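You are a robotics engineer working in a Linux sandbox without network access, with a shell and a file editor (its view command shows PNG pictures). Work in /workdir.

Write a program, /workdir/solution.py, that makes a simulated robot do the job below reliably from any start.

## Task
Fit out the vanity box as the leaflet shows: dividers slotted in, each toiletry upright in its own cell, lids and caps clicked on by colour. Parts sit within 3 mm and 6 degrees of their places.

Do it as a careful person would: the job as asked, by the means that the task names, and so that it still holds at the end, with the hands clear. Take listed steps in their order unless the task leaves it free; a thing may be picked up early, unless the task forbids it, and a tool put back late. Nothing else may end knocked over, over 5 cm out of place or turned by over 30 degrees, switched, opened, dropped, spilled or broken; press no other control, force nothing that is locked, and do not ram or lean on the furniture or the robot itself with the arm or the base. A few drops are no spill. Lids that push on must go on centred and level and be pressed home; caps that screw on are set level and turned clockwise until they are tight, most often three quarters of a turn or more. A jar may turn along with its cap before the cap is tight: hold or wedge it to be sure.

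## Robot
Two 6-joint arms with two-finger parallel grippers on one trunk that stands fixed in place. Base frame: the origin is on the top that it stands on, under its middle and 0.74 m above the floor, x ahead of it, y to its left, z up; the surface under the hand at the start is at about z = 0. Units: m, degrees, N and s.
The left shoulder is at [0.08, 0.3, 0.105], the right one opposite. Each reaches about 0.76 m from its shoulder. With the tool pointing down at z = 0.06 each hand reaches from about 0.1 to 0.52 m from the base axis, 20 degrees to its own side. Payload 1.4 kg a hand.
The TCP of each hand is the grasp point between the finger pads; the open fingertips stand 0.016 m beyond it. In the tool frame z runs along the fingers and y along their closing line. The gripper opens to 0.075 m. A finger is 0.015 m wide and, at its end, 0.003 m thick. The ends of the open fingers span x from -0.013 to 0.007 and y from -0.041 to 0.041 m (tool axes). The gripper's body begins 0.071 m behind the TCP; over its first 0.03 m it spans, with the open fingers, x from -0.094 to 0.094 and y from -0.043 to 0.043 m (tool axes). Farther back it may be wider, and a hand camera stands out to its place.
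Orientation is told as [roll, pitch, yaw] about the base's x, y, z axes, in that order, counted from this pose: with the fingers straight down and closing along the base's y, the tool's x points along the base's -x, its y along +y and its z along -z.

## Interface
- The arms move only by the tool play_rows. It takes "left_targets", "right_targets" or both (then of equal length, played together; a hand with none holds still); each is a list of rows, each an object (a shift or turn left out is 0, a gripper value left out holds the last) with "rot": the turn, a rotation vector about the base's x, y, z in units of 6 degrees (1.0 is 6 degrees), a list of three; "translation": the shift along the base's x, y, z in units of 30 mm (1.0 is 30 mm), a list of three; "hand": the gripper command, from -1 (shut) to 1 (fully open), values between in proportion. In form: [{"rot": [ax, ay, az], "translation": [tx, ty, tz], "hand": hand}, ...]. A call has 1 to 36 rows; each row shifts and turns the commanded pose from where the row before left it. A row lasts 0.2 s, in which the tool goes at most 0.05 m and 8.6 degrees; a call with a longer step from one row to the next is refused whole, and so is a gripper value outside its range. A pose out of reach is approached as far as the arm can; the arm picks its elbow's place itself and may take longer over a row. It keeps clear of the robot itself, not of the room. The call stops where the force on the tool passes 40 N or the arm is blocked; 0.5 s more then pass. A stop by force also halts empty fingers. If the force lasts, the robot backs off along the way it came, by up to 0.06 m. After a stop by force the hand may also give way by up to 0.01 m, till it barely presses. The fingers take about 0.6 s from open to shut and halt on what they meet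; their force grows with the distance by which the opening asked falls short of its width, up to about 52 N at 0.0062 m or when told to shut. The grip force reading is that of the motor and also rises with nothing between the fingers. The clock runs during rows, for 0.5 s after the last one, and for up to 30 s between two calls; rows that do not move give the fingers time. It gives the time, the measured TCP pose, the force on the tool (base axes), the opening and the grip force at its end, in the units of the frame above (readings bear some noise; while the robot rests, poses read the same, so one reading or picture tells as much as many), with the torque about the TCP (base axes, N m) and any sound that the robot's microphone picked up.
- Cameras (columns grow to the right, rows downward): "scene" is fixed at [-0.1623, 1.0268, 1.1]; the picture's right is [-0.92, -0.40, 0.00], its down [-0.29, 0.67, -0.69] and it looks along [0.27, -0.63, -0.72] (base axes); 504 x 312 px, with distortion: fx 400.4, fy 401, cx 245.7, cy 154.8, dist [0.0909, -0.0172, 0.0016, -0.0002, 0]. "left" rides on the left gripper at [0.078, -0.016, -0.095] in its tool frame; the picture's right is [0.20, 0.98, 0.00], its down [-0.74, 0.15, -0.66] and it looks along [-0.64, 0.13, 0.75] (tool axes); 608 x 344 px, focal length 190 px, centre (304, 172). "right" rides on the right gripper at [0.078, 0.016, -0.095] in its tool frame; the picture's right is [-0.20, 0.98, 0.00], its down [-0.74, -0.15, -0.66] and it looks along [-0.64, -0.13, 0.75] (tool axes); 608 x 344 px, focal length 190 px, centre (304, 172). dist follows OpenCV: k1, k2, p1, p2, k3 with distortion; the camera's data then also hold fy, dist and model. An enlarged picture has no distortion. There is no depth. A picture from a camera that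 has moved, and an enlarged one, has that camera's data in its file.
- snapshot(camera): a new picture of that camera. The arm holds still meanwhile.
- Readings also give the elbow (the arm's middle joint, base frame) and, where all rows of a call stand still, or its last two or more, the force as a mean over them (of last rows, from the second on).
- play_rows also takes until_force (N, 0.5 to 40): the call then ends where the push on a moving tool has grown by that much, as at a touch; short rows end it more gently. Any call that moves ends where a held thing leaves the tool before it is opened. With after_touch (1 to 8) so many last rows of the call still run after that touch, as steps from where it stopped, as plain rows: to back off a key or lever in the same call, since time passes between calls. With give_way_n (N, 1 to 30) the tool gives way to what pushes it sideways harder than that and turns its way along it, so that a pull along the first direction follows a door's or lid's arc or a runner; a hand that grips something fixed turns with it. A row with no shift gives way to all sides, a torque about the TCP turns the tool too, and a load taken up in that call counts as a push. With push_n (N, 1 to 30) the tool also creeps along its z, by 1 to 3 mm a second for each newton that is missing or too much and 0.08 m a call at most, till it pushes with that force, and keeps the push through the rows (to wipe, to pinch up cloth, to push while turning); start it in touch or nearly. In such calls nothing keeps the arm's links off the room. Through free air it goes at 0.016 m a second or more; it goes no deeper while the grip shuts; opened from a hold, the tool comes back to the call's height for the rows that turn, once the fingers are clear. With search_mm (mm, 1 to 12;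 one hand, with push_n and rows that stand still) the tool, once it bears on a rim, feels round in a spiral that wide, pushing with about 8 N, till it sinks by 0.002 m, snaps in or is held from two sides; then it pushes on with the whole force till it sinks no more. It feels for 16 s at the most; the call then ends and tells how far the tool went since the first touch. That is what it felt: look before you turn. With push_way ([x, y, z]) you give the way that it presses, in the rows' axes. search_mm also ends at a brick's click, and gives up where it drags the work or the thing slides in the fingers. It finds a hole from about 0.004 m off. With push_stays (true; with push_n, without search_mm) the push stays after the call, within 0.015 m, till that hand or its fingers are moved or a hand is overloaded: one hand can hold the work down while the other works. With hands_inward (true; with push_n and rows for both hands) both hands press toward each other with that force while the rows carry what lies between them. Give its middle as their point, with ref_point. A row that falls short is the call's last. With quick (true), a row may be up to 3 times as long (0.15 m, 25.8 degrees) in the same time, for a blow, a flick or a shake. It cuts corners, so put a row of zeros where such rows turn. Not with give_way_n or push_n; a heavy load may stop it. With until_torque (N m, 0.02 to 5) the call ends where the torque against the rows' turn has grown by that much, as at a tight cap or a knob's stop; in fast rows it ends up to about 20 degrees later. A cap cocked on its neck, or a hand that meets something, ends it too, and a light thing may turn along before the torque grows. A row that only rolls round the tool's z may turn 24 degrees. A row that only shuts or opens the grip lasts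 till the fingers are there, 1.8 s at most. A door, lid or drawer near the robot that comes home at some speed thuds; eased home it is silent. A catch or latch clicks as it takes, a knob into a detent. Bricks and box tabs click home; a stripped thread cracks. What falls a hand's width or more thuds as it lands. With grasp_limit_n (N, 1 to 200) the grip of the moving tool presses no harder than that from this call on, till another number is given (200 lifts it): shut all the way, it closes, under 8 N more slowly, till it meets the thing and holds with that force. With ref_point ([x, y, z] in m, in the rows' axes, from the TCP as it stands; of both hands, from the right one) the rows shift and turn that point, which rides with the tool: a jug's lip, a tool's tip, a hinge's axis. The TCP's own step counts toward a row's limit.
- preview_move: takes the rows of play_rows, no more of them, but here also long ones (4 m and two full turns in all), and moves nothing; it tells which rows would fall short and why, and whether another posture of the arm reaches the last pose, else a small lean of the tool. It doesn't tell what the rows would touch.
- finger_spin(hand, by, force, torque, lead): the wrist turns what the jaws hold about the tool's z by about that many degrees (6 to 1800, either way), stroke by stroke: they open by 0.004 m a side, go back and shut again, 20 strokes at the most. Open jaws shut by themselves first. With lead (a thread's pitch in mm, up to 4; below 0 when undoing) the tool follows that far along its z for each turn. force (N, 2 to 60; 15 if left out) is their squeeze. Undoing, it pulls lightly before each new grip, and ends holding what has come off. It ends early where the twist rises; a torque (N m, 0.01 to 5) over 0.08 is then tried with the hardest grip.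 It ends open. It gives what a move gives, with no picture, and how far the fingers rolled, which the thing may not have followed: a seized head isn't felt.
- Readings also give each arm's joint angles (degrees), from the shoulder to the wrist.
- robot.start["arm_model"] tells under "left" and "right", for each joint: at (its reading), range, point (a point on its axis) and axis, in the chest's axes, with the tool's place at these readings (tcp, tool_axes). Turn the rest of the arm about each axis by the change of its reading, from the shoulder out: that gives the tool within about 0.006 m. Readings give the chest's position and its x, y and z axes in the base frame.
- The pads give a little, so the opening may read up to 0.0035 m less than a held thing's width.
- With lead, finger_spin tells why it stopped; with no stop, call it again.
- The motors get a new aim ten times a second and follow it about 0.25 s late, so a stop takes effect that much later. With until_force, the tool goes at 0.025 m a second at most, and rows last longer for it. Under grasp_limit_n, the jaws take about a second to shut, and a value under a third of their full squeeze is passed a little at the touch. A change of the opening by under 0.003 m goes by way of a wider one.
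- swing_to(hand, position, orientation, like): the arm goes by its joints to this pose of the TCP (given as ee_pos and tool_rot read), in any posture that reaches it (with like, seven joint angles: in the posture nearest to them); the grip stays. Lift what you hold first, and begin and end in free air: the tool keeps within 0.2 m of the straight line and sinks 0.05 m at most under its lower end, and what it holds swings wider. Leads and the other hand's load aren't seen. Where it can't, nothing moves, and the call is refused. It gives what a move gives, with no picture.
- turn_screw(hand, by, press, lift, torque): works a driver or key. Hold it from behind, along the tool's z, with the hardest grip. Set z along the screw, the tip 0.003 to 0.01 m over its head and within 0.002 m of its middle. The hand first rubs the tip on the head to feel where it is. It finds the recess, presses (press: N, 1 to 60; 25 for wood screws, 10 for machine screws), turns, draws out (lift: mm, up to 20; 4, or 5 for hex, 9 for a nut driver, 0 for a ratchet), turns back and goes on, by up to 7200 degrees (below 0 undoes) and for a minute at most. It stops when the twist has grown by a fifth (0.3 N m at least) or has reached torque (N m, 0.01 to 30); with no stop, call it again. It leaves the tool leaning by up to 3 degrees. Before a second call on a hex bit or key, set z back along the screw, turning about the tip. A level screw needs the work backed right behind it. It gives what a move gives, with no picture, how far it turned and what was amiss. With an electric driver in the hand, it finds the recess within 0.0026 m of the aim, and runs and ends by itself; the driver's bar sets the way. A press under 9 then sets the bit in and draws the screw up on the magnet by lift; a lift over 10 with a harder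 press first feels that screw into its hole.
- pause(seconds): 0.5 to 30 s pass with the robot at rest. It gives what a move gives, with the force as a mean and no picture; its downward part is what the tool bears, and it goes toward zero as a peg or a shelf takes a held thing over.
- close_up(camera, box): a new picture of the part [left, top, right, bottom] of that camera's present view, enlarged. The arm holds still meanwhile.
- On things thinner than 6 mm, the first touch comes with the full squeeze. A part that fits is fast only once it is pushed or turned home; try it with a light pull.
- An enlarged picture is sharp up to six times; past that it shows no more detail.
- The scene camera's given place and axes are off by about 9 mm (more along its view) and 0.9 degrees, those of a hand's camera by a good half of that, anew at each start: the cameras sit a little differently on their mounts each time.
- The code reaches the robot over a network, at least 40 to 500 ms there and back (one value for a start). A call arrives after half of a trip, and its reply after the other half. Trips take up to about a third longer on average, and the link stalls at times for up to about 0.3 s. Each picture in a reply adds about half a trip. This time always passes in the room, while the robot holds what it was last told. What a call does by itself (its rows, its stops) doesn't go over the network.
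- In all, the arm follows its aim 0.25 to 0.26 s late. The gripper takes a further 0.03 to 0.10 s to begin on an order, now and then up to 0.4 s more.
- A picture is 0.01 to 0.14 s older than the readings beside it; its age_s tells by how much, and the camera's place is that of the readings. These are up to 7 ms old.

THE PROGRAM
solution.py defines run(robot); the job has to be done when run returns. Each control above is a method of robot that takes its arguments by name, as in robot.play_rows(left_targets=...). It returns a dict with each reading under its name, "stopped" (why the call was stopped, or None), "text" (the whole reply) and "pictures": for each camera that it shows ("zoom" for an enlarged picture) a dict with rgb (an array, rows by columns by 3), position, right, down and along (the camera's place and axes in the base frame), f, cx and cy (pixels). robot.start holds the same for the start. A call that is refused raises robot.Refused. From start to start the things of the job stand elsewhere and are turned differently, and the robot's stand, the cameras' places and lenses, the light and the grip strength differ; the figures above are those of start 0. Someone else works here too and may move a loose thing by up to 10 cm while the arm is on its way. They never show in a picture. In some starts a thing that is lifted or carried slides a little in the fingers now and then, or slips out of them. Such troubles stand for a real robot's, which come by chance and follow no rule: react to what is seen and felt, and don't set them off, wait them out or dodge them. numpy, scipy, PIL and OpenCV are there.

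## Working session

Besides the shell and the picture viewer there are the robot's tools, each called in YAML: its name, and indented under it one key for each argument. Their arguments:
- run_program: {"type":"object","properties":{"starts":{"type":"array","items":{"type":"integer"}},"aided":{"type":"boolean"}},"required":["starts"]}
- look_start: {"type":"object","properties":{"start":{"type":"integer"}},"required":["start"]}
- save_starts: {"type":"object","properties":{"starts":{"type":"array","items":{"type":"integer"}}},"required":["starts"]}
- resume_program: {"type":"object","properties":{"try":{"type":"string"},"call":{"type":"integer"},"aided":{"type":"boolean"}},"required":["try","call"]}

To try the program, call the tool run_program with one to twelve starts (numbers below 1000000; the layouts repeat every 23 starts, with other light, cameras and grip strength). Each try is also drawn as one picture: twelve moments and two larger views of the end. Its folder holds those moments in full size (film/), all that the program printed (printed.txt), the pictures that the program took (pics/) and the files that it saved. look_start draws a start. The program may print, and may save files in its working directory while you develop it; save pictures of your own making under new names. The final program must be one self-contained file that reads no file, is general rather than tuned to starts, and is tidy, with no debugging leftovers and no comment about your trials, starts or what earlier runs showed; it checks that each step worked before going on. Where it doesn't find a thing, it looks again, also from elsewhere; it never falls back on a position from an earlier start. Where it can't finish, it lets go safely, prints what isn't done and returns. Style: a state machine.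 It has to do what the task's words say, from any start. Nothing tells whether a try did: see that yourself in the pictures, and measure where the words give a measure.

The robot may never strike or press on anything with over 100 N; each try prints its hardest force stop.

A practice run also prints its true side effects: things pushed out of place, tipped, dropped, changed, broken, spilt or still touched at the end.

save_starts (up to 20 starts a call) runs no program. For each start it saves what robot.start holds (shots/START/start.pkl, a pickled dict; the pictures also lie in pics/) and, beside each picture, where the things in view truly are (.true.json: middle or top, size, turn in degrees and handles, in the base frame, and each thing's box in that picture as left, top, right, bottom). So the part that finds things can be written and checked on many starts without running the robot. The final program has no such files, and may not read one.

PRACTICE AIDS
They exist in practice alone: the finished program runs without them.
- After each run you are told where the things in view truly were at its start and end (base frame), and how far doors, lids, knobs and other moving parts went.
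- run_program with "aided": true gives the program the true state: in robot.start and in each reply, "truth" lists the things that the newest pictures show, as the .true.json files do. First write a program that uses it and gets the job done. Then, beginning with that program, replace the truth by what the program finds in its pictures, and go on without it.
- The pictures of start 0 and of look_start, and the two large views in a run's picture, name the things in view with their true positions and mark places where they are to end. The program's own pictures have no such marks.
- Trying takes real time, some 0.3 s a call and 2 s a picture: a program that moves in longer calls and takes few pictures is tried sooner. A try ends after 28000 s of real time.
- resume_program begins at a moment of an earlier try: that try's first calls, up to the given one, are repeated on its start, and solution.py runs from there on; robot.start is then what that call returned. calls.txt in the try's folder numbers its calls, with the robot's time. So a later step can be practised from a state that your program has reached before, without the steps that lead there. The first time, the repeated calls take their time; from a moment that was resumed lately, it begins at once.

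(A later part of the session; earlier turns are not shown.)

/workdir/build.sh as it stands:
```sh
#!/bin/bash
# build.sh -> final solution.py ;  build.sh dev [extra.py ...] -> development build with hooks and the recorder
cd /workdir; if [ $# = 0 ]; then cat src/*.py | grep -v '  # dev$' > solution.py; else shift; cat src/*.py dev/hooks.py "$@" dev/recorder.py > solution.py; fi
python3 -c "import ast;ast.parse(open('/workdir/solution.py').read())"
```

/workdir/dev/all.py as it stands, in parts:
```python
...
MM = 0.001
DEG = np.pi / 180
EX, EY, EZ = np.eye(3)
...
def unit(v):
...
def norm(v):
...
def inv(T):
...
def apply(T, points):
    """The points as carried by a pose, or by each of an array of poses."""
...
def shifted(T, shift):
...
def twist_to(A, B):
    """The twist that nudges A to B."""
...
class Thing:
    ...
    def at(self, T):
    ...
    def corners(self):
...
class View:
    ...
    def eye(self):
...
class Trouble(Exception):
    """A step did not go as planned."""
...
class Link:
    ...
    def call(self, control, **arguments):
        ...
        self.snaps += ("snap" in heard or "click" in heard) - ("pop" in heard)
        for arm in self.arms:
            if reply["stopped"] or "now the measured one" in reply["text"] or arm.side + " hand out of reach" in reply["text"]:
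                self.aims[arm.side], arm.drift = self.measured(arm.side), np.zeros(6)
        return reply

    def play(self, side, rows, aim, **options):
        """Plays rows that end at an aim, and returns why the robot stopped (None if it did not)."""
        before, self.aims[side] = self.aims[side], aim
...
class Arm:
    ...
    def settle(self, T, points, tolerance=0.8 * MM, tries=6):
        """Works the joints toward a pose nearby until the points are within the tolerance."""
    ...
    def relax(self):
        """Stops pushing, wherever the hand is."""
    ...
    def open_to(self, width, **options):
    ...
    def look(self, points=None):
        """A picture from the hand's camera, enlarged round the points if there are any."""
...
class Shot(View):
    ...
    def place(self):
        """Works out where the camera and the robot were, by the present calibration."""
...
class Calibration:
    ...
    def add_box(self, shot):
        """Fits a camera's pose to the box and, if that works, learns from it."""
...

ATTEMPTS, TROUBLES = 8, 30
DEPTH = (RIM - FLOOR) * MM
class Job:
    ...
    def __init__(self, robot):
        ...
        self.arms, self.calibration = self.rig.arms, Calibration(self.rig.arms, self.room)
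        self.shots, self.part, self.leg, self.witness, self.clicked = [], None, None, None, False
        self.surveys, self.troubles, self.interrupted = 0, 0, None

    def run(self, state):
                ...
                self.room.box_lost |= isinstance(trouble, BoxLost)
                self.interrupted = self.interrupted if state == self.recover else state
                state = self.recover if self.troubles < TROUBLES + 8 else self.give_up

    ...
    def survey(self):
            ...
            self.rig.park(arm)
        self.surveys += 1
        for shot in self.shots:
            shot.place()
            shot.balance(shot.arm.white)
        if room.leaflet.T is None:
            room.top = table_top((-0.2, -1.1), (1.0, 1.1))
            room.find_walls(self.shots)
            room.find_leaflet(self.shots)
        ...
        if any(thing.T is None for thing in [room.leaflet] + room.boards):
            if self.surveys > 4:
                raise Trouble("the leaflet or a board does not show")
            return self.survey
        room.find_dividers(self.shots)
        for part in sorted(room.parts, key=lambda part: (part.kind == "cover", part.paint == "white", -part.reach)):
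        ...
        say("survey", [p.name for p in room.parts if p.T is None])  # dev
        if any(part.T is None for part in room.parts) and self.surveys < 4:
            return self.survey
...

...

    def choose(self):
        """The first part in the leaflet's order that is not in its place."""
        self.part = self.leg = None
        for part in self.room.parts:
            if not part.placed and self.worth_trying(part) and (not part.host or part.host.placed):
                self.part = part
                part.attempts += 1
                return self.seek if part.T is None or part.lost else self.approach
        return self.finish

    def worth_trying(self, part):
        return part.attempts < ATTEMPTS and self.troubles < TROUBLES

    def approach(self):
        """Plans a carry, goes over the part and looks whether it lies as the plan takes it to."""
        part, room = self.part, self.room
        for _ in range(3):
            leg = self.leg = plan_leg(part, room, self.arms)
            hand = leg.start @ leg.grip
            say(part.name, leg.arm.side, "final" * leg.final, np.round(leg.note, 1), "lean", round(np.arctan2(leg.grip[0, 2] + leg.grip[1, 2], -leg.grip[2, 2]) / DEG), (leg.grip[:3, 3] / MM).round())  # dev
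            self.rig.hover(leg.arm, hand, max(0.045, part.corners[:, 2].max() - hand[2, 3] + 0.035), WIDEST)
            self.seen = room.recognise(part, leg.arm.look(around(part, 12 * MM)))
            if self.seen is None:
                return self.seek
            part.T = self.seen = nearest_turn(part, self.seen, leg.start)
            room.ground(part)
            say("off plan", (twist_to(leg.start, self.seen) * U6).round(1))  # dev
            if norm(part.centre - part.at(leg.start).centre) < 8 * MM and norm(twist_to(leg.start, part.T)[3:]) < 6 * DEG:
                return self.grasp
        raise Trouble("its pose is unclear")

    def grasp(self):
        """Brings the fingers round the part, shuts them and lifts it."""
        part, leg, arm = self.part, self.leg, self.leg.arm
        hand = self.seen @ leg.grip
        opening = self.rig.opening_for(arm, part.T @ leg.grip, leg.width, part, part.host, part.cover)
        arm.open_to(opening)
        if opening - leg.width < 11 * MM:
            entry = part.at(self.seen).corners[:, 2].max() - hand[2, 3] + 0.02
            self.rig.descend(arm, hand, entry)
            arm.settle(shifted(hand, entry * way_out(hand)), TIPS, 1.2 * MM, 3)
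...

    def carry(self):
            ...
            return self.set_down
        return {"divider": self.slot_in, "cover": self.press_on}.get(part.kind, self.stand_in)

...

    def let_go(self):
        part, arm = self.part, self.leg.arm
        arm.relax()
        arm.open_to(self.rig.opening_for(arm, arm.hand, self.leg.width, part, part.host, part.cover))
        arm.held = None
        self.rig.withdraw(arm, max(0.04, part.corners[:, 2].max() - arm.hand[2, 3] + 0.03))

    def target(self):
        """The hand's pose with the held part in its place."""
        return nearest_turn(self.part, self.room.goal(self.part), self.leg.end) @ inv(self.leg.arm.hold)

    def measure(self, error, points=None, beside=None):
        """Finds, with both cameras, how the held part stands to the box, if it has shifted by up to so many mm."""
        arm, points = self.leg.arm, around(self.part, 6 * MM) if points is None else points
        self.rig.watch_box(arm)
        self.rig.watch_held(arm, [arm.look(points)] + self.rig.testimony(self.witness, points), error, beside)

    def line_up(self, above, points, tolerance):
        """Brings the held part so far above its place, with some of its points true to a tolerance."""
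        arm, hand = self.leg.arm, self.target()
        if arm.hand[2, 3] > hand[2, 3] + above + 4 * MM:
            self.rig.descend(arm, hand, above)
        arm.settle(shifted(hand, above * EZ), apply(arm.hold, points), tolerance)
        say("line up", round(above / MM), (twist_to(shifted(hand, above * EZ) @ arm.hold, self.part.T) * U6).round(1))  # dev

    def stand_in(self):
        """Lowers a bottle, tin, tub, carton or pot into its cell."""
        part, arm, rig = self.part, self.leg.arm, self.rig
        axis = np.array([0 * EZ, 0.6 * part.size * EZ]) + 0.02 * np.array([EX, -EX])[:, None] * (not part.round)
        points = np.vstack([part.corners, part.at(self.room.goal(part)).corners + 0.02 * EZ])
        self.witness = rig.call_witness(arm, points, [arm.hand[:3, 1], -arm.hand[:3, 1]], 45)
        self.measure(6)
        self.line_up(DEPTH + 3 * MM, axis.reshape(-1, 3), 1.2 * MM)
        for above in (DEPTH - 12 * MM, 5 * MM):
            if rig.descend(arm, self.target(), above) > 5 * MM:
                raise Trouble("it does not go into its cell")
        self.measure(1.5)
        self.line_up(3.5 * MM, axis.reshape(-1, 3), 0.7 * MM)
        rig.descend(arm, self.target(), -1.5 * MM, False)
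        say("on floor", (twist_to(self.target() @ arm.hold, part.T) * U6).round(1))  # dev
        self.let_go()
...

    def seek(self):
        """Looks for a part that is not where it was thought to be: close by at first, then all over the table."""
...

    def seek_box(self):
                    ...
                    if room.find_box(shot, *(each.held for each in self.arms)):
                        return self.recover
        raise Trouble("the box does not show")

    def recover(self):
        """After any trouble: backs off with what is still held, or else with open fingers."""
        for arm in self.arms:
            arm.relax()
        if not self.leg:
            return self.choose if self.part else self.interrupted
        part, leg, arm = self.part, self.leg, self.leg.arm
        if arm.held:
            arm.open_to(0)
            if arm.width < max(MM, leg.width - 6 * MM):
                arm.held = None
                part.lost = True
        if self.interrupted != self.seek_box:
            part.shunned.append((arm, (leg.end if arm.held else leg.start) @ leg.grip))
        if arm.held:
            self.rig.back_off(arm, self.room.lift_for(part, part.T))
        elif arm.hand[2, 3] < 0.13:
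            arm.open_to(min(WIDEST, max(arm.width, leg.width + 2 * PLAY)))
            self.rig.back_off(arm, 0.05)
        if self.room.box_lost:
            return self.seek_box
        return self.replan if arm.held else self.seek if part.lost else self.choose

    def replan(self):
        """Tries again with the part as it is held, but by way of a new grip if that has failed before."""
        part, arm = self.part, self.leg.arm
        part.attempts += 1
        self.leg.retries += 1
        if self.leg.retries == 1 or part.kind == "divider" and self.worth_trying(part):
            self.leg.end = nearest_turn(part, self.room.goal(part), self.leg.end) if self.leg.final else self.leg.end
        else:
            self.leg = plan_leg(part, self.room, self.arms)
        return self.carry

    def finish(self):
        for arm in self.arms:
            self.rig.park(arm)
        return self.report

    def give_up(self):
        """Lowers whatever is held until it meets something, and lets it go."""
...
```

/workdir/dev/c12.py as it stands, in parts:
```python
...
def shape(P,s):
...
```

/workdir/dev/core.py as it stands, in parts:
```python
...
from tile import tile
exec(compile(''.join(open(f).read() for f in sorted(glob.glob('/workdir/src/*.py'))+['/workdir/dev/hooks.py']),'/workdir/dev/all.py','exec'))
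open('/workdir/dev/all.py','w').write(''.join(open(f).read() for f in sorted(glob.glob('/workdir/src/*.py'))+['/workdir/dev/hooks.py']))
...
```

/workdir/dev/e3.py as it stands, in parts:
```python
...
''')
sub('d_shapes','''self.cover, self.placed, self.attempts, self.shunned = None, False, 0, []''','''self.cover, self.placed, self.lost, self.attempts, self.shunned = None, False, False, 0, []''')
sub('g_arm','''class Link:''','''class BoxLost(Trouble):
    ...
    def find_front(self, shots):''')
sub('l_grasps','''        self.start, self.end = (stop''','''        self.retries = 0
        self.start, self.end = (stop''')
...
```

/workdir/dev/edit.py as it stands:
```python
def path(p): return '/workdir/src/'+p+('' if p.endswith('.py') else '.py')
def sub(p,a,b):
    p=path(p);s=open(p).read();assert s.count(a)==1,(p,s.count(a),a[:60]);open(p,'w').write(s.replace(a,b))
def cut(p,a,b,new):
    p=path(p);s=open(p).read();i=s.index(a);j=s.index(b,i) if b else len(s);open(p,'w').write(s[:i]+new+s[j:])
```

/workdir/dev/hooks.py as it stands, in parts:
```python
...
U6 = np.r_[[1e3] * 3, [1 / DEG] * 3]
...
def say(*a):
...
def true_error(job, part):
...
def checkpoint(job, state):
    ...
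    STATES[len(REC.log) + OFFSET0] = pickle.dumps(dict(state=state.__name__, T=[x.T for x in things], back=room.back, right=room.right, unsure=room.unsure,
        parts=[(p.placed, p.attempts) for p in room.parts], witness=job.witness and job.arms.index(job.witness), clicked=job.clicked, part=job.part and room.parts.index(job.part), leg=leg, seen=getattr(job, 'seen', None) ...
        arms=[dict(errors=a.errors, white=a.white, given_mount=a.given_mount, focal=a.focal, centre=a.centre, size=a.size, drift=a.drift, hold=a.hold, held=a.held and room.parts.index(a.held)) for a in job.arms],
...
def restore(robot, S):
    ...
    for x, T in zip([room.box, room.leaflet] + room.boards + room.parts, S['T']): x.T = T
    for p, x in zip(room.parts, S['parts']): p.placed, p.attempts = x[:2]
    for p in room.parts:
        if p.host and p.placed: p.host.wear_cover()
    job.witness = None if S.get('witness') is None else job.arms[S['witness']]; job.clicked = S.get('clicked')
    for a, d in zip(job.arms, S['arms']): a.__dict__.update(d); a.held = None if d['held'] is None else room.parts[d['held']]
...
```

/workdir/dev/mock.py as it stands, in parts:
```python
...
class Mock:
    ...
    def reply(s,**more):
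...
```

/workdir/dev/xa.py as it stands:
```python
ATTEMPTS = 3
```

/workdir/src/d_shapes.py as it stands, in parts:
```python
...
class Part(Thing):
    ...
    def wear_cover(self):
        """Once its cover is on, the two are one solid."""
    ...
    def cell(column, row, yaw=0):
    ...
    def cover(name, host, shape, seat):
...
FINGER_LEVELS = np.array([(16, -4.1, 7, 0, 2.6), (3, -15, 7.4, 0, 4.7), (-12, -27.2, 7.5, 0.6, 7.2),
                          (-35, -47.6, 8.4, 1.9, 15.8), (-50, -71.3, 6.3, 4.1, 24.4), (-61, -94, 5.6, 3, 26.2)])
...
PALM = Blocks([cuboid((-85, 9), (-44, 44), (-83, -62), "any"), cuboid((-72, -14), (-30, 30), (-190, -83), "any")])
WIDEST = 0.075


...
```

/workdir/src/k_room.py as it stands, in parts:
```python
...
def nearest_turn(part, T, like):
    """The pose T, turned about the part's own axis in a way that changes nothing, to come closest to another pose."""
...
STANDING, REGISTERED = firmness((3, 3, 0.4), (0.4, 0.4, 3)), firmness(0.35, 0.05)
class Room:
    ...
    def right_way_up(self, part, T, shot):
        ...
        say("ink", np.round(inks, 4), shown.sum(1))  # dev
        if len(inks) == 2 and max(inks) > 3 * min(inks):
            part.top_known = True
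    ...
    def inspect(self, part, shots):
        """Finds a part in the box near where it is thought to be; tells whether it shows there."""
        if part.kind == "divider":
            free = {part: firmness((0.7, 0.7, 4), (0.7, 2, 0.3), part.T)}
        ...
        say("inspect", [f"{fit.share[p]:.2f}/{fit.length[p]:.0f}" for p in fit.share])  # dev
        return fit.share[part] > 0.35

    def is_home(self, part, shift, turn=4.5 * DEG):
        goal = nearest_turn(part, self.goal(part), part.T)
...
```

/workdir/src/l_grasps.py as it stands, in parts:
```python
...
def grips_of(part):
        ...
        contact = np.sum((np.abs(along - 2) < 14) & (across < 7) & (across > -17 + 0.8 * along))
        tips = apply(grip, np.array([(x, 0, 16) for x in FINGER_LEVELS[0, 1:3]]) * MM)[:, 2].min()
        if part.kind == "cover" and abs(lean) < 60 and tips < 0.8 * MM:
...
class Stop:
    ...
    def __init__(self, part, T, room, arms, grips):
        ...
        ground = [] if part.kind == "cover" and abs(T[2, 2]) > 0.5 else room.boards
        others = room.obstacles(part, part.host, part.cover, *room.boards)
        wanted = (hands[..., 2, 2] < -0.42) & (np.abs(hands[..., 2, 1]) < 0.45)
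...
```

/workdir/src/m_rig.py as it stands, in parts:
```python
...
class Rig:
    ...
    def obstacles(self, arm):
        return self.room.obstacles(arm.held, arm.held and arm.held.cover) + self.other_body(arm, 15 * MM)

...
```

```bash
cd /workdir/dev && cat > /tmp/e.py <<'E'
from edit import *
sub('n_job','ATTEMPTS, TROUBLES = 8, 30','ATTEMPTS, TROUBLES = 10, 30')
sub('n_job','''        self.shots, self.part, self.leg, self.witness, self.clicked = [], None, None, None, False
        self.surveys, self.troubles, self.interrupted = 0, 0, None
''','''        self.shots, self.surveys, self.troubles, self.interrupted = [], 0, 0, None
        self.part, self.seen, self.leg, self.witness, self.snaps, self.retries = None, None, None, None, 0, 0
''')
sub('n_job','self.interrupted = self.interrupted if state == self.recover else state','self.interrupted = self.interrupted if state in (self.recover, self.seek_box) else state')
sub('n_job','''        for arm in self.arms:
            for shot in self.rig.scan(arm, cells, need, 4 if self.surveys else 6):
                self.calibration.add_box(shot)
                self.shots.append(shot)
            self.rig.park(arm)
        self.surveys += 1
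''','''        self.surveys += 1
        for arm in self.arms:
            self.rig.park(self.rig.other(arm))
            for shot in self.rig.scan(arm, cells, need, 4 if self.surveys > 1 else 6):
                self.calibration.add_box(shot)
                self.shots = self.shots[-47:] + [shot]
''')
sub('n_job','''            if self.surveys > 4:
                raise Trouble("the leaflet or a board does not show")
            return self.survey
''','''            return self.survey if self.surveys < 8 else self.give_up
''')
sub('n_job','''and self.surveys < 4:''','''and self.surveys < 3:''')
cut('n_job','    def choose(self):','    def grasp(self):','''    def choose(self):
        """The first part in the leaflet's order that is not in its place."""
        self.part, self.leg, self.snaps, self.retries = None, None, self.rig.link.snaps, 0
        for part in self.room.parts:
            if not part.placed and self.worth_trying(part) and (not part.host or part.host.placed):
                self.part = part
                part.attempts += 1
                return self.seek if part.T is None or part.lost else self.approach
        return self.finish

    def worth_trying(self, part):
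        return part.attempts < ATTEMPTS and self.troubles < TROUBLES

    @property
    def snapped(self):
        return self.part.host and self.rig.link.snaps > self.snaps

    def approach(self):
        """Plans a carry, goes over the part and looks whether it lies as the plan takes it to."""
        part, room, as_planned = self.part, self.room, False
        for _ in range(4):
            if not part.top_known and not room.stands_upright(part):
                return self.read_print
            if as_planned:
                return self.grasp
            leg = self.leg = plan_leg(part, room, self.arms)
            if not leg:
                return self.seek
            hand = leg.start @ leg.grip
            say(part.name, leg.arm.side, "final" * leg.final, np.round(leg.note, 1), "lean", round(np.arctan2(leg.grip[0, 2] + leg.grip[1, 2], -leg.grip[2, 2]) / DEG), (leg.grip[:3, 3] / MM).round())  # dev
            self.rig.hover(leg.arm, hand, max(0.045, part.corners[:, 2].max() - hand[2, 3] + 0.035), WIDEST)
            if not self.sight(leg.arm, leg.start):
                return self.seek
            say("off plan", (twist_to(leg.start, self.seen) * U6).round(1))  # dev
            as_planned = norm(part.centre - part.at(leg.start).centre) < 8 * MM and norm(twist_to(leg.start, part.T)[3:]) < 6 * DEG
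        if not as_planned:
            raise Trouble("its pose is unclear")
        return self.grasp

    def sight(self, arm, like):
        """Finds the part from where an arm's camera is; tells whether it shows."""
        T = self.room.recognise(self.part, arm.look(around(self.part, 15 * MM)))
        if T is not None:
            self.part.T = self.seen = nearest_turn(self.part, T, like)
            self.room.ground(self.part)
        return T is not None

    def read_print(self):
        """Looks at the printed sides of a carton or tub that is not standing, to tell its top from its foot."""
        part, been = self.part, []
        while not part.top_known and len(been) < 4:
            sides = unit([side + 0.4 * EZ for side in (part.T[:3, 1], -part.T[:3, 1]) if side[2] > -0.5])
            arm = self.rig.face(part.corners, distance=0.17, facing=sides, unlike=been)
            been.append(arm.posture)
            if not self.sight(arm, part.T):
                return self.seek
        part.top_known, part.attempts = True, part.attempts - 0.5
        return self.choose

''')
sub('n_job','''"cover": self.press_on}''','''"cover": self.put_on}''')
cut('n_job','    def let_go(self):','    def seek(self):','''    def let_go(self):
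        part, arm = self.part, self.leg.arm
        arm.relax()
        arm.held = None
        arm.open_to(self.rig.opening_for(arm, arm.hand, self.leg.width, part, part.host))
        self.rig.withdraw(arm, max(0.04, part.corners[:, 2].max() - arm.hand[2, 3] + 0.03))

    def target(self):
        """The hand's pose with the held part in its place."""
        return nearest_turn(self.part, self.room.goal(self.part), self.part.T) @ inv(self.leg.arm.hold)

    def measure(self, error, points=None, beside=None):
        """Finds, with both cameras, how the held part stands to the box, if it has shifted by up to so many mm."""
        part, arm = self.part, self.leg.arm
        own = self.rig.watch_box(arm)
        self.rig.watch_held(arm, [own if points is None else arm.look(points)] + self.rig.testimony(self.witness, points), error, beside)
        if hand_gap(arm, self.target()[None], arm.width + PLAY, self.room.obstacles(part, part.host))[0] < 0:
            raise Trouble("as it is held, there is no room for the fingers")

    def line_up(self, above, points, tolerance, tries=6):
        """Brings the held part so far above its place, with some of its points true to a tolerance."""
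        arm, hand = self.leg.arm, self.target()
        if arm.hand[2, 3] > hand[2, 3] + above + 6 * MM:
            self.rig.descend(arm, hand, above + MM)
        arm.settle(shifted(hand, above * EZ), apply(arm.hold, points), tolerance, tries)
        say("line up", round(above / MM), (twist_to(shifted(hand, above * EZ) @ arm.hold, self.part.T) * U6).round(1))  # dev

    def stand_in(self):
        """Lowers a bottle, tin, tub, carton or pot into its cell."""
        part, arm, rig = self.part, self.leg.arm, self.rig
        foot = 0.02 * np.array([EX, -EX]) * (not part.round)
        axis = np.vstack([foot, 0.6 * part.size * EZ])
        points = np.vstack([part.corners, part.at(self.room.goal(part)).corners + 0.02 * EZ])
        self.witness = rig.call_witness(arm, points, [arm.hand[:3, 1], -arm.hand[:3, 1]], 45)
        self.measure(6, around(part, 10 * MM))
        self.line_up(DEPTH + 3 * MM, axis, 1.2 * MM)
        for above in (DEPTH - 12 * MM, 4 * MM):
            if rig.descend(arm, self.target(), above) > 5 * MM:
                raise Trouble("it does not go into its cell")
        rig.watch_box(arm)
        self.line_up(0.7 * MM, axis, 0.65 * MM, 9)
        return self.release

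    def slot_in(self):
        """Lowers a divider level into its slots, while the other hand's camera watches both its ends."""
        part, arm, rig = self.part, self.leg.arm, self.rig
        ends = np.array([EX, -EX]) * part.size[0] / 2
        points = np.vstack([part.corners, part.at(self.room.goal(part)).corners + DEPTH * EZ])
        self.witness = rig.call_witness(arm, points, [part.T[:3, 1], -part.T[:3, 1]], 40)
        for error, above in ((6, 5 * MM), (1.5, 1.5 * MM)):
            self.measure(error)
            self.line_up(DEPTH + above, ends, 0.7 * MM)
        self.line_up(DEPTH - 2.5 * MM, ends, 0.8 * MM, 4)
        hand = self.target()
        for above in (DEPTH - 12 * MM, 12 * MM, -2 * MM):
            rig.descend(arm, hand, above, above > 0)
            if above < 0:
                arm.press(hand, PAD * EZ, 6)
            rig.watch_held(arm, rig.testimony(self.witness) or [rig.watch_box(arm)], 3)
            heights = apply(part.T, ends)[:, 2] - self.room.goal(part)[2, 3]
            say("lowered", round(above / MM), (heights / MM).round(1), (twist_to(hand, arm.hand) * U6).round(1))  # dev
            if heights.max() > max(above, 0) + 6 * MM:
                raise Trouble("it sticks in its slots")
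        return self.release

    def put_on(self):
        """Sets a cap or lid centred and level over its neck and presses it until it snaps."""
        part, host, arm, rig = self.part, self.part.host, self.leg.arm, self.rig
        rim = np.r_[np.eye(3)[:2], -np.eye(3)[:2]] * 0.02
        neck = host.size[2] - part.home[2, 3]
        points = np.vstack([around(part, 6 * MM), apply(host.T, host.shape.corners[host.shape.corners[:, 2] > 0.6 * host.size[2]])])
        self.witness = rig.call_witness(arm, points, [arm.hand[:3, 1], -arm.hand[:3, 1]], 35)
        self.measure(5, points, {host: STANDING})
        for _ in range(3):
            self.line_up(neck + 5 * MM, rim, 0.7 * MM)
            self.measure(1.5, points, {host: STANDING})
            say("host", (twist_to(nearest_turn(host, self.room.goal(host), host.T), host.T) * U6).round(1))  # dev
            self.line_up(neck + 1.5 * MM, rim, 0.55 * MM, 8)
            self.line_up(neck - 2.5 * MM, rim, 0.8 * MM, 3)
            hand = self.target()
            short = rig.descend(arm, hand, 0, False)
            say("seated", round(short / MM, 1), (twist_to(hand, arm.hand) * U6).round(1))  # dev
            if self.snapped or short < 0.55 * neck:
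                self.press(hand, arm.hold[:3, 3], (5, 9, 13, 17))
                return self.release
        raise Trouble("it does not go over its neck")

    def press(self, hand, point, forces):
        """Bears down harder and harder until the cover snaps."""
        for force in forces:
            if not self.snapped:
                self.leg.arm.press(hand, point, force)
                say("press", force, (twist_to(hand, self.leg.arm.hand) * U6).round(1), self.rig.link.reading[self.leg.arm.side + "_ft_force"], self.snapped)  # dev

    def push_home(self):
        """Presses with the shut fingers on a cover that sits on its neck but has not snapped."""
        part, arm = self.part, self.leg.arm
        arm.open_to(0)
        tip = FINGERTIP[apply(arm.hand, FINGERTIP)[:, 2].argmin()]
        hand = shifted(arm.hand, apply(part.T, part.size[2] * EZ) - apply(arm.hand, tip))
        arm.settle(shifted(hand, 5 * MM * EZ), np.array([tip, 0 * tip]), MM)
        self.press(hand, tip, (3, 10, 17, 24))
        self.rig.withdraw(arm, 0.04)
        return self.check if self.snapped else self.choose

    def release(self):
        self.let_go()
        return self.check

    def check(self):
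        """Looks whether the part is in its place. A cover that has snapped on is one with its host from here on."""
        if self.snapped:
            self.part.placed, self.part = True, self.part.host
            self.part.wear_cover()
            grips_of.cache_clear()
        part, arm, room = self.part, self.leg.arm, self.room
        part.placed = False
        arm.open_to(min(WIDEST, arm.width + 0.03))
        self.rig.watch_box(arm)
        points = around(part, 6 * MM)
        shown = room.inspect(part, [arm.look(points)] + self.rig.testimony(self.witness, points))
        say("check", shown and room.is_home(part, 2 * MM), (twist_to(nearest_turn(part, room.goal(part), part.T), part.T) * U6).round(1), true_error(self, part))  # dev
        if part.host:
            return self.push_home if shown and room.is_home(part, 4 * MM) else self.choose
        part.placed = shown and room.is_home(part, min(1.7 + 0.3 * (part.attempts + bool(part.cover and part.cover.placed)), 2.9) * MM)
        if part.placed and part.kind == "divider":
            part.T = nearest_turn(part, room.goal(part), part.T)
        return self.choose

''')
sub('n_job','''                        return self.recover
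''','''                        return self.resume
''')
cut('n_job','    def recover(self):','    def finish(self):','''    def recover(self):
        """After any trouble: backs off with what is still held, or else with open fingers."""
        for arm in self.arms:
            arm.relax()
        if self.leg:
            part, leg, arm = self.part, self.leg, self.leg.arm
            if arm.held and self.snapped:
                return self.release
            part.shunned.append((arm, (leg.end if arm.held else leg.start) @ leg.grip))
            if arm.held:
                arm.open_to(0)
                if arm.width < max(MM, leg.width - 6 * MM):
                    arm.held, part.lost = None, True
            if arm.held:
                self.rig.back_off(arm, self.room.lift_for(part, part.T))
            elif arm.hand[2, 3] < 0.13:
                arm.open_to(min(WIDEST, max(arm.width, leg.width + 2 * PLAY)))
                self.rig.back_off(arm, 0.05)
        return self.seek_box if self.room.box_lost else self.resume

    def resume(self):
        """Picks the job up again after a trouble."""
        self.retries += 1
        if not self.part:
            return self.interrupted
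        if self.leg and self.leg.arm.held:
            return self.replan
        if self.snapped or self.interrupted in (self.release, self.check) and self.retries < 5:
            return self.check
        return self.choose

    def replan(self):
        """Goes on with the part as it is held: to its place twice more, then by way of a new grip, or else back."""
        part = self.part
        part.attempts += 1
        leg = plan_leg(part, self.room, self.arms, self.worth_trying(part) and (self.retries < 3 or part.kind == "divider"))
        if leg:
            self.leg = leg
        else:
            self.leg.end, self.leg.final = self.seen, False
        return self.carry

''')
sub('n_job','''part, part.host, part.cover)
        arm.open_to(opening)''','''part, part.host)
        arm.open_to(opening)''')
sub('l_grasps','room.obstacles(part, part.host, part.cover, *room.boards)','room.obstacles(part, part.host, *room.boards)')
sub('m_rig','self.room.obstacles(arm.held, arm.held and arm.held.cover)','self.room.obstacles(arm.held)')
sub('d_shapes','WIDEST = 0.075\n','FINGERTIP = np.array([(x, 0, FINGER_LEVELS[0, 0]) for x in FINGER_LEVELS[0, 1:3]]) * MM\nWIDEST = 0.075\n')
sub('l_grasps','apply(grip, np.array([(x, 0, 16) for x in FINGER_LEVELS[0, 1:3]]) * MM)[:, 2].min()','apply(grip, FINGERTIP)[:, 2].min()')
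sub('k_room','''        """Finds a part in the box near where it is thought to be; tells whether it shows there."""
''','''        """Finds a part near its place in the box; tells whether it shows there."""
        before, part.T = part.T, nearest_turn(part, self.goal(part), part.T)
''')
sub('k_room','''        return fit.share[part] > 0.35

    def is_home''','''        if fit.share[part] < 0.35:
            part.T = before
        return part.T is not before

    def is_home''')
s=open('hooks.py').read()
s=s.replace("parts=[(p.placed, p.attempts) for p in room.parts]","parts=[(p.placed, p.attempts, p.top_known, p.lost) for p in room.parts]").replace("clicked=job.clicked,","snaps=(job.rig.link.snaps, job.snaps),")
s=s.replace("for p, x in zip(room.parts, S['parts']): p.placed, p.attempts = x[:2]","for p, x in zip(room.parts, S['parts']): p.placed, p.attempts, p.top_known, p.lost = (*x, p.top_known, False)[:4]").replace("job.clicked = S.get('clicked')","job.rig.link.snaps, job.snaps = S.get('snaps', (0, 0))")
open('hooks.py','w').write(s)
E
PYTHONPATH=. python3 /tmp/e.py; cat t4.py; sed -n 1,200p mock.py | cut -c1-220
```

```text
from mock import *
import core,time
n=int(sys.argv[1]);m=Mock(n)
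class R: log=[]
core.REC=R;core.checkpoint=lambda j,s:print('==',s.__name__);core.say=lambda *a:print(*a)
D=pickle.load(open(f'room{n}.pkl','rb'));job=Job(m);room=job.room;room.bound(D['back'],D['right']);room.unsure=False
for x,T in zip([room.box,room.leaflet]+room.boards+room.parts,D['T']): x.T=T
for a in job.arms: a.errors[OFFSET]=m.err[a.side];a.white=np.array([150,158,138.])
room.box.T=m.things[0].T;left=[t for t in m.things if isinstance(t,Part)]
for p in room.parts:
    q=min([t for t in left if t.name==p.name],key=lambda t:norm(t.centre-p.centre),default=None)
    if q: p.T=q.T;left.remove(q)
    elif p.T is not None: q=leaflet_parts()[room.parts.index(p)];q.T=p.T;m.things.append(q)
keep=list(map(int,sys.argv[2:]))
for i,p in enumerate(room.parts): p.attempts=0 if i in keep else 99
job.wake();job.run(job.choose)
"""A kinematic stand-in for the robot with a flat-shaded renderer (development only)."""
from core import *
COL=dict(any=(.3,.3,.3),table=(1,1,1),board=(1.15,.75,.45),wood=(.45,.25,.2),felt=(.4,.65,.52),ply=(1.3,1.12,.9),white=(1.4,1.33,1.33),snow=(1.7,1.7,1.7),steel=(.9,.9,.9),black=(.25,.25,.25),pink=(1.3,.7,.9),green=(.15,.
def truth_pose(t,thing):
    R=rot(t['yaw']*DEG*EZ)@rot(t['tilt']*DEG*EX);return pose(np.array(t['centre'])-R@thing.middle,R)
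class Mock:
    class Refused(Exception): pass
    def __init__(s,n):
        s.start=pickle.load(open(f'/workdir/shots/{n}/start.pkl','rb'));s.start.setdefault('stopped',None);s.t=0;s.pics=0;s.calls=0
        s.aim={k:readT(s.start,k) for k in SIDES};s.w={k:0.075 for k in SIDES};s.M={k:inv(s.aim[k])@picT(s.start['pictures'][k]) for k in SIDES}
        s.q={k:inverse(k,s.aim[k]) for k in SIDES};s.err={k:np.random.default_rng(n+len(k)).normal(size=6)*1.5*DEG for k in SIDES}
        s.things=[];T=truth(n);P=leaflet_parts();s.held={}
        for t in T:
            p=Thing('vanity box',box_shape()) if t['name']=='vanity box' else next((p for p in P if p.name==t['name'] and p.T is None),None)
            if p: p.T=truth_pose(t,p);s.things.append(p)
        s.things.append(Thing('table',Blocks([cuboid((-100,720),(s.things[0].T[1,3]*1e3-600,s.things[0].T[1,3]*1e3+600),(-20,0),'table')]),np.eye(4)))
    def hand(s,k): return forward(k,s.q[k]+s.err[k]+USUAL_ERRORS[GIVE]*weight_torques(k,s.q[k]))
    def reply(s,**more):
        r=dict(stopped=None,text='',pictures={},t=s.t);s.calls+=1
        for k in SIDES:
            T=forward(k,s.q[k]);r.update({k+'_ee_pos':T[:3,3].round(4),k+'_tool_rot':Rotation.from_matrix(T[:3,:3]@DOWN).as_euler('xyz',degrees=True).round(1),k+'_width':s.w[k],k+'_ft_force':[0,0,0]})
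        return {**r,**more}
    def swing_to(s,hand,position,orientation):
        s.aim[hand]=readT({hand+'_ee_pos':position,hand+'_tool_rot':orientation},hand);s.q[hand]=inverse(hand,s.aim[hand]);s.t+=2;return s.reply()
    def play_rows(s,**k):
        for side in SIDES:
            for i,row in enumerate(k.get(side+'_targets',[])):
                row={'translation':[0,0,0],'rot':[0,0,0],**row}
                if norm(row['translation'])*.03>.05 or norm(row['rot'])*6>8.6: raise s.Refused(f'row {i} too long')
                s.aim[side]=nudged(s.aim[side],np.r_[np.array(row['translation'])*.03,np.array(row['rot'])*6*DEG]);c=inverse(side,s.aim[side]);assert joint_room(c)>-0.15,c/DEG
                F=FRICTION+LOAD_FRICTION*np.abs(weight_torques(side,c));s.q[side]=np.clip(s.q[side],c-F,c+F);s.t+=.2
                if 'hand' in row:
                    s.w[side]=(row['hand']+1)/2*.075;s.held.pop(side,None);H=s.hand(side)
                    if row['hand']==-1:
                        p=min([p for p in s.things if isinstance(p,Part)],key=lambda p:p.distance(apply(H,0.011*EZ)[None])[0]-(p.kind=='cover')*0.015)
                        y=apply(inv(H),p.corners)[:,1];s.w[side]=np.ptp(y)-0.001;s.held[side]=(p,shifted(inv(H)@p.T,-EY*(y.max()+y.min())/2))
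                if side in s.held: s.held[side][0].T=s.hand(side)@s.held[side][1]
        s.t+=.8;return s.reply()
    def snapshot(s,camera,box=None):
        f,c=190.,np.array([304,172.]);s.pics+=1
        if box: z=608/(box[2]-box[0]);f,c=f*z,(c-box[:2])*z
        H=s.hand(camera);T=H@s.M[camera];uv=np.stack(np.meshgrid(np.arange(608),np.arange(344)),-1).reshape(-1,2)
        rays=unit(np.c_[(uv+.5-c)/f,np.ones(len(uv))])@T[:3,:3].T
        w,d,n,p=cast(s.things+hand_things(camera,H,s.w[camera]),T[:3,3],rays)
        im=np.array([COL.get(x,(1,1,1)) for x in PAINT_NAMES])[p]*(0.72+0.28*n[:,2:]+0.12*n[:,:1])*[150,158,138]
        im=cv2.GaussianBlur(np.uint8(np.clip(im,0,255)).reshape(344,608,3),(0,0),.6)
        return s.reply(pictures={'zoom' if box else camera:dict(rgb=im,f=f,cx=c[0],cy=c[1])})
    def close_up(s,camera,box): return s.snapshot(camera,box)
    def pause(s,seconds): return s.reply()

    def preview_move(s,**k): return dict(text='every row is in reach')
```

```bash
cd /workdir/dev && python3 - <<'E'
s=open('mock.py').read()
s=s.replace("        s.t+=.8;return s.reply()","""        s.t+=.8
        for p,_ in s.held.values():
            if p.kind=='cover' and not p.placed and p.host.T is not None and norm(p.T[:3,3]-(p.host.T@p.home)[:3,3])<0.004 and p.T[2,3]<(p.host.T@p.home)[2,3]-0.0005: p.placed=True;p.T=p.host.T@p.home;s.held={};return s.reply(heard='snap')
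        return s.reply()""").replace("s.t+=.8\n        for p,_ in s.held.values()","s.t+=.8\n        for p,_ in list(s.held.values())")
open('mock.py','w').write(s)
E
(time python3 t4.py 9 0 4 8 11) > o1.txt 2>&1 & (time python3 t4.py 7 5 7 9) > o2.txt 2>&1; wait; grep -v register o1.txt | cut -c1-150 | tail -90; grep -v register o2.txt | cut -c1-150 | tail -50
```

```text
grasp miss [ 0.  -0.   0.2  0.2  0.6 -0.1] opening 42
width -1.1
== carry
== put_on
held ['0.92/565', '0.92/1420'] [ 0.  -0.  -0.1  0.4 -0.  -0.2]
line up 16 [-0.  -0.  -0.  -0.1  0.  -0. ]
held ['0.94/525', '0.94/1252'] [ 0.1 -0.  -0.1  0.1  0.1 -0. ]
host [-0.2 -0.1  0.6 -0.1  0.1 -0. ]
line up 13 [-0.1 -0.   0.1 -0.2  0.   0. ]
line up 9 [ 0.  -0.   0.2 -0.3  0.1  0. ]
seated 0.5 [-0.  -0.   0.5  0.1  0.  -0. ]
press 5 [ -4.9  -6.8 -19.7  -3.    2.2  -0.1] [0, 0, 0] False
press 9 [ -9.1 -12.7 -34.6  -5.3   3.8   0. ] [0, 0, 0] False
press 13 [-13.6 -19.1 -49.1  -7.7   5.5   0. ] [0, 0, 0] False
press 17 [-18.7 -25.5 -63.  -10.    7.3   0.1] [0, 0, 0] False
== release
== check
inspect ['0.00/0', '0.67/272']
check False [-21.1 -28.7 -63.4 -10.    7.3   0. ] 
== choose
== approach
rose water cap left final [6.4 2.9 1.2] lean 8 [-2.  0. 23.]
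recognise ['0.90/370/0.70/t13', '0.53/315/0.78/t96', '0.54/390/0.74/t168', '0.91/365/0.74/t13', '0.22/295/0.77/t86', '0.55/388/0.70/t167', '0.54/305/0
off plan [-0.1 -0.1 -0.2 -0.2 -0.1  0. ]
== grasp
grasp miss [-0.   0.   0.1  0.1  0.3 -0.1] opening 29
width -1.0
== carry
== put_on
held ['0.95/648', '0.92/1520'] [ 0.  -0.  -0.1  0.   0.1  0. ]
line up 16 [-0.1 -0.   0.1  0.  -0.2 -0.1]
held ['0.90/622', '0.94/1241'] [-0.  -0.   0.   0.  -0.1 -0. ]
host [-0.2 -0.1  0.7 -0.1  0.1  0. ]
line up 13 [ 0.  -0.   0.2 -0.1 -0.2 -0.1]
line up 9 [-0.1  0.   0.2 -0.  -0.1  0. ]
seated 0.8 [-0.1 -0.   0.8 -0.1 -0.2 -0. ]
press 5 [ -1.4   0.9 -10.    0.9   1.3  -0. ] [0, 0, 0] False
press 9 [ -2.2   2.2 -18.3   1.7   2.2   0. ] [0, 0, 0] False
press 13 [ -3.3   3.7 -26.5   2.6   3.    0. ] [0, 0, 0] False
press 17 [ -4.7   5.2 -34.6   3.4   3.9   0.1] [0, 0, 0] False
== release
== check
inspect ['0.11/445', '0.97/811']
check False [ -6.4   6.6 -34.6   3.5   3.8  -0. ] 
== choose
== approach
rose water cap left final [4.6 1.4 1.2] lean 0 [ 0.  0. 17.]
recognise ['0.00/0/0.00/t5', '0.05/0/0.00/t0']
== seek
== choose
== seek
== choose
== seek
== choose
== approach
== read_print
recognise ['0.98/1569/0.86/t90', '0.99/1569/0.86/t90', '0.99/1569/0.86/t90', '0.56/1234/0.42/t86', '0.13/1201/0.71/t91', '1.04/1569/0.86/t90', '1.04/1
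ink [0. 0.] [12 12]
recognise ['0.99/1861/0.88/t90', '0.99/1861/0.88/t90', '0.99/1858/0.86/t90', '0.19/1304/0.63/t90', '0.66/1208/0.43/t92', '0.59/1295/0.60/t3', '1.04/18
ink [0. 0.] [12 12]
recognise ['0.99/1771/0.84/t90', '1.00/1758/0.83/t90', '1.00/1755/0.83/t90', '0.58/1283/0.47/t86', '0.37/1493/0.67/t88', '0.40/1157/0.57/t2', '1.04/17
ink [0. 0.] [12 12]
recognise ['1.00/1560/0.87/t90', '0.99/1547/0.90/t90', '0.99/1554/0.87/t90', '0.50/1210/0.47/t94', '0.44/1255/0.63/t93', '1.05/1560/0.87/t90', '1.04/1
ink [0. 0.] [12 12]
== choose
== approach
henna carton right final [7.4 2.5 1. ] lean -45 [ 0.  8. 71.]
recognise ['1.00/1044/0.57/t90', '1.00/1031/0.62/t90', '0.27/1175/0.34/t97', '0.28/1264/0.48/t90', '0.28/1268/0.48/t90', '0.30/1613/0.31/t5', '1.05/10
ink [0. 0.] [12 12]
off plan [-0.  -0.1  0.5  0.  -0.1  0. ]
== grasp
grasp miss [-0.  -0.4  3.  -0.1 -0.  -0.1] opening 68
width -0.9
== carry
== stand_in
held ['0.93/2215'] [ 0.1 -0.   0.2 -0.   0.2  0. ]
line up 39 [ 0.   0.   0.9 -0.  -0.  -0. ]
line up 1 [ 0.  -0.2  0.2 -0.3  0.1 -0.2]
== release
== check
inspect ['0.95/2052']
check True [ 0.  -0.   0.5 -0.3  0.1 -0.2] 
== choose
== finish
== report
Not done: long divider, long divider, short divider, short divider, hair oil bottle, talc tin, hair oil cap, rose water cap, cotton bud tub, sandal so

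real	6m32.678s
user	6m18.455s
sys	0m42.460s
== approach
cotton bud tub left final [3.9 0.7 1. ] lean 16 [-3.  0. 49.]
recognise ['0.77/970/0.46/t0', '0.28/892/0.46/t71', '0.78/968/0.46/t0', '0.47/1235/0.52/t176', '0.77/970/0.46/t0', '0.80/972/0.45/t0', '0.22/868/0.40/
ink [0.    0.003] [24 32]
off plan [  -0.2    0.4   68.5 -166.4   68.4    0.1]
cotton bud tub right  [15.3  2.9  1. ] lean -125 [ 9.  0. 32.]
recognise ['0.40/890/0.20/t179', '0.38/800/0.18/t3', '0.09/810/0.33/t87', '0.91/865/0.34/t0', '0.72/850/0.34/t179', '0.44/898/0.19/t180', '0.44/905/0.
ink [0.004] [32  0]
off plan [  0.2  -0.4 -11.   -0.1  -0.   -0. ]
== grasp
grasp miss [-0.3  0.   2.9  0.   0.1  0. ] opening 64
width -1.3
== carry
== set_down
held ['0.53/1095'] [ 0.5  0.3 -2.   0.2 -3.  -0.3]
held ['0.54/1098'] [ 0.5  0.3 -2.   0.2 -3.  -0.3]
held ['0.52/1100'] [ 0.5  0.3 -2.   0.2 -3.  -0.2]
held ['0.52/1110'] [ 0.5  0.3 -2.   0.2 -3.1 -0.2]
held ['0.51/1100'] [ 0.5  0.2 -2.   0.1 -3.  -0.2]
set down 11 [  0.1  -0.  -11.2  -0.   -0.    0. ]
== choose
== approach
cotton bud tub left final [6.9 2.7 1. ] lean -35 [ 6.  0. 64.]
recognise ['0.08/1457/0.12/t81', '0.68/1131/0.36/t89', '0.68/1141/0.37/t89', '0.13/1425/-0.00/t176', '0.14/1160/-0.01/t2', '0.16/1374/0.14/t90', '0.63
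ink [0.    0.005] [14 29]
off plan [ -53.1   52.8  -11.9 -122.1 -122.2  -48. ]
cotton bud tub right final [7.6 2.6 1. ] lean -45 [ 8.  0. 63.]
recognise ['0.59/1092/0.44/t93', '0.58/1092/0.44/t93', '0.37/1352/0.35/t90', '0.63/1095/0.40/t92', '0.29/1052/0.41/t90', '0.41/1358/0.34/t90']
ink [0.001 0.002] [23 31]
off plan [-2.9  2.8 -9.9  1.3  1.3 -0.2]
== grasp
grasp miss [-0.4  0.1  3.  -0.   0.  -0. ] opening 64
width -1.0
== carry
== stand_in
held ['0.74/2095'] [-0.6  0.   0.6 -0.  -0.4  0. ]
line up 39 [ 0.3 -0.1  1.2 -0.1 -0.  -0. ]
line up 1 [ 0.  -0.1 -0.1 -0.1  0.1  0. ]
== release
== check
inspect ['0.84/2000']
check True [-0.1 -0.   0.4 -0.1  0.2  0. ] 
== choose
== finish
== report
Not done: long divider, long divider, short divider, short divider, rose water bottle, talc tin, hair oil cap, rose water cap, sandal soap carton, hen

real	5m19.786s
user	4m31.615s
sys	0m32.426s
```

```bash
cd /workdir/dev && python3 - <<'E'
from edit import *
import re
s=open(path('k_room')).read()
if 'max(inks) > 3 * min(inks):' in s: sub('k_room','max(inks) > 3 * min(inks):','max(inks) > max(3 * min(inks), 0.04):')
E
grep -n "max(inks)" ../src/k_room.py; echo "ATTEMPTS, TROUBLES = 8, 12" > xa.py; cd .. && ./build.sh dev dev/xa.py && rm -rf src_024 && cp -r src src_024 && ps aux | grep -c "t4.py"; free -m
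```

```text
271:        if len(inks) == 2 and max(inks) > max(3 * min(inks), 0.04):
273:            return poses[np.argmax(inks)]
1
               total        used        free      shared  buff/cache   available
Mem:            3984         265        3798          13          90        3719
Swap:              0           0           0
```

```bash
cd /workdir && ls && wc -l solution.py src/*.py && cat dev/xa.py && ls runs | tail -12 && free -m && df -h /workdir | tail -1
```

```text
build.sh
dev
pics
res.sh
runs
shots
solution.py
src
src_023
src_024
start0
  2845 solution.py
   116 src/a_geometry.py
    57 src/b_paints.py
   196 src/c_solids.py
   194 src/d_shapes.py
   236 src/e_view.py
    99 src/f_kinematics.py
   341 src/g_arm.py
   111 src/h_search.py
   201 src/i_paths.py
    91 src/j_calibration.py
   314 src/k_room.py
   151 src/l_grasps.py
   182 src/m_rig.py
   464 src/n_job.py
  5598 total
ATTEMPTS, TROUBLES = 8, 12
018_start13
019_start13
020_start13
021_start1
021_start14
021_start20
021_start22
022_start3
023_start1
023_start14
023_start20
023_start22
               total        used        free      shared  buff/cache   available
Mem:            3984         245        3818          13          90        3739
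Swap:              0           0           0
/dev/vda        252G  3.6G   78G   5% /
```

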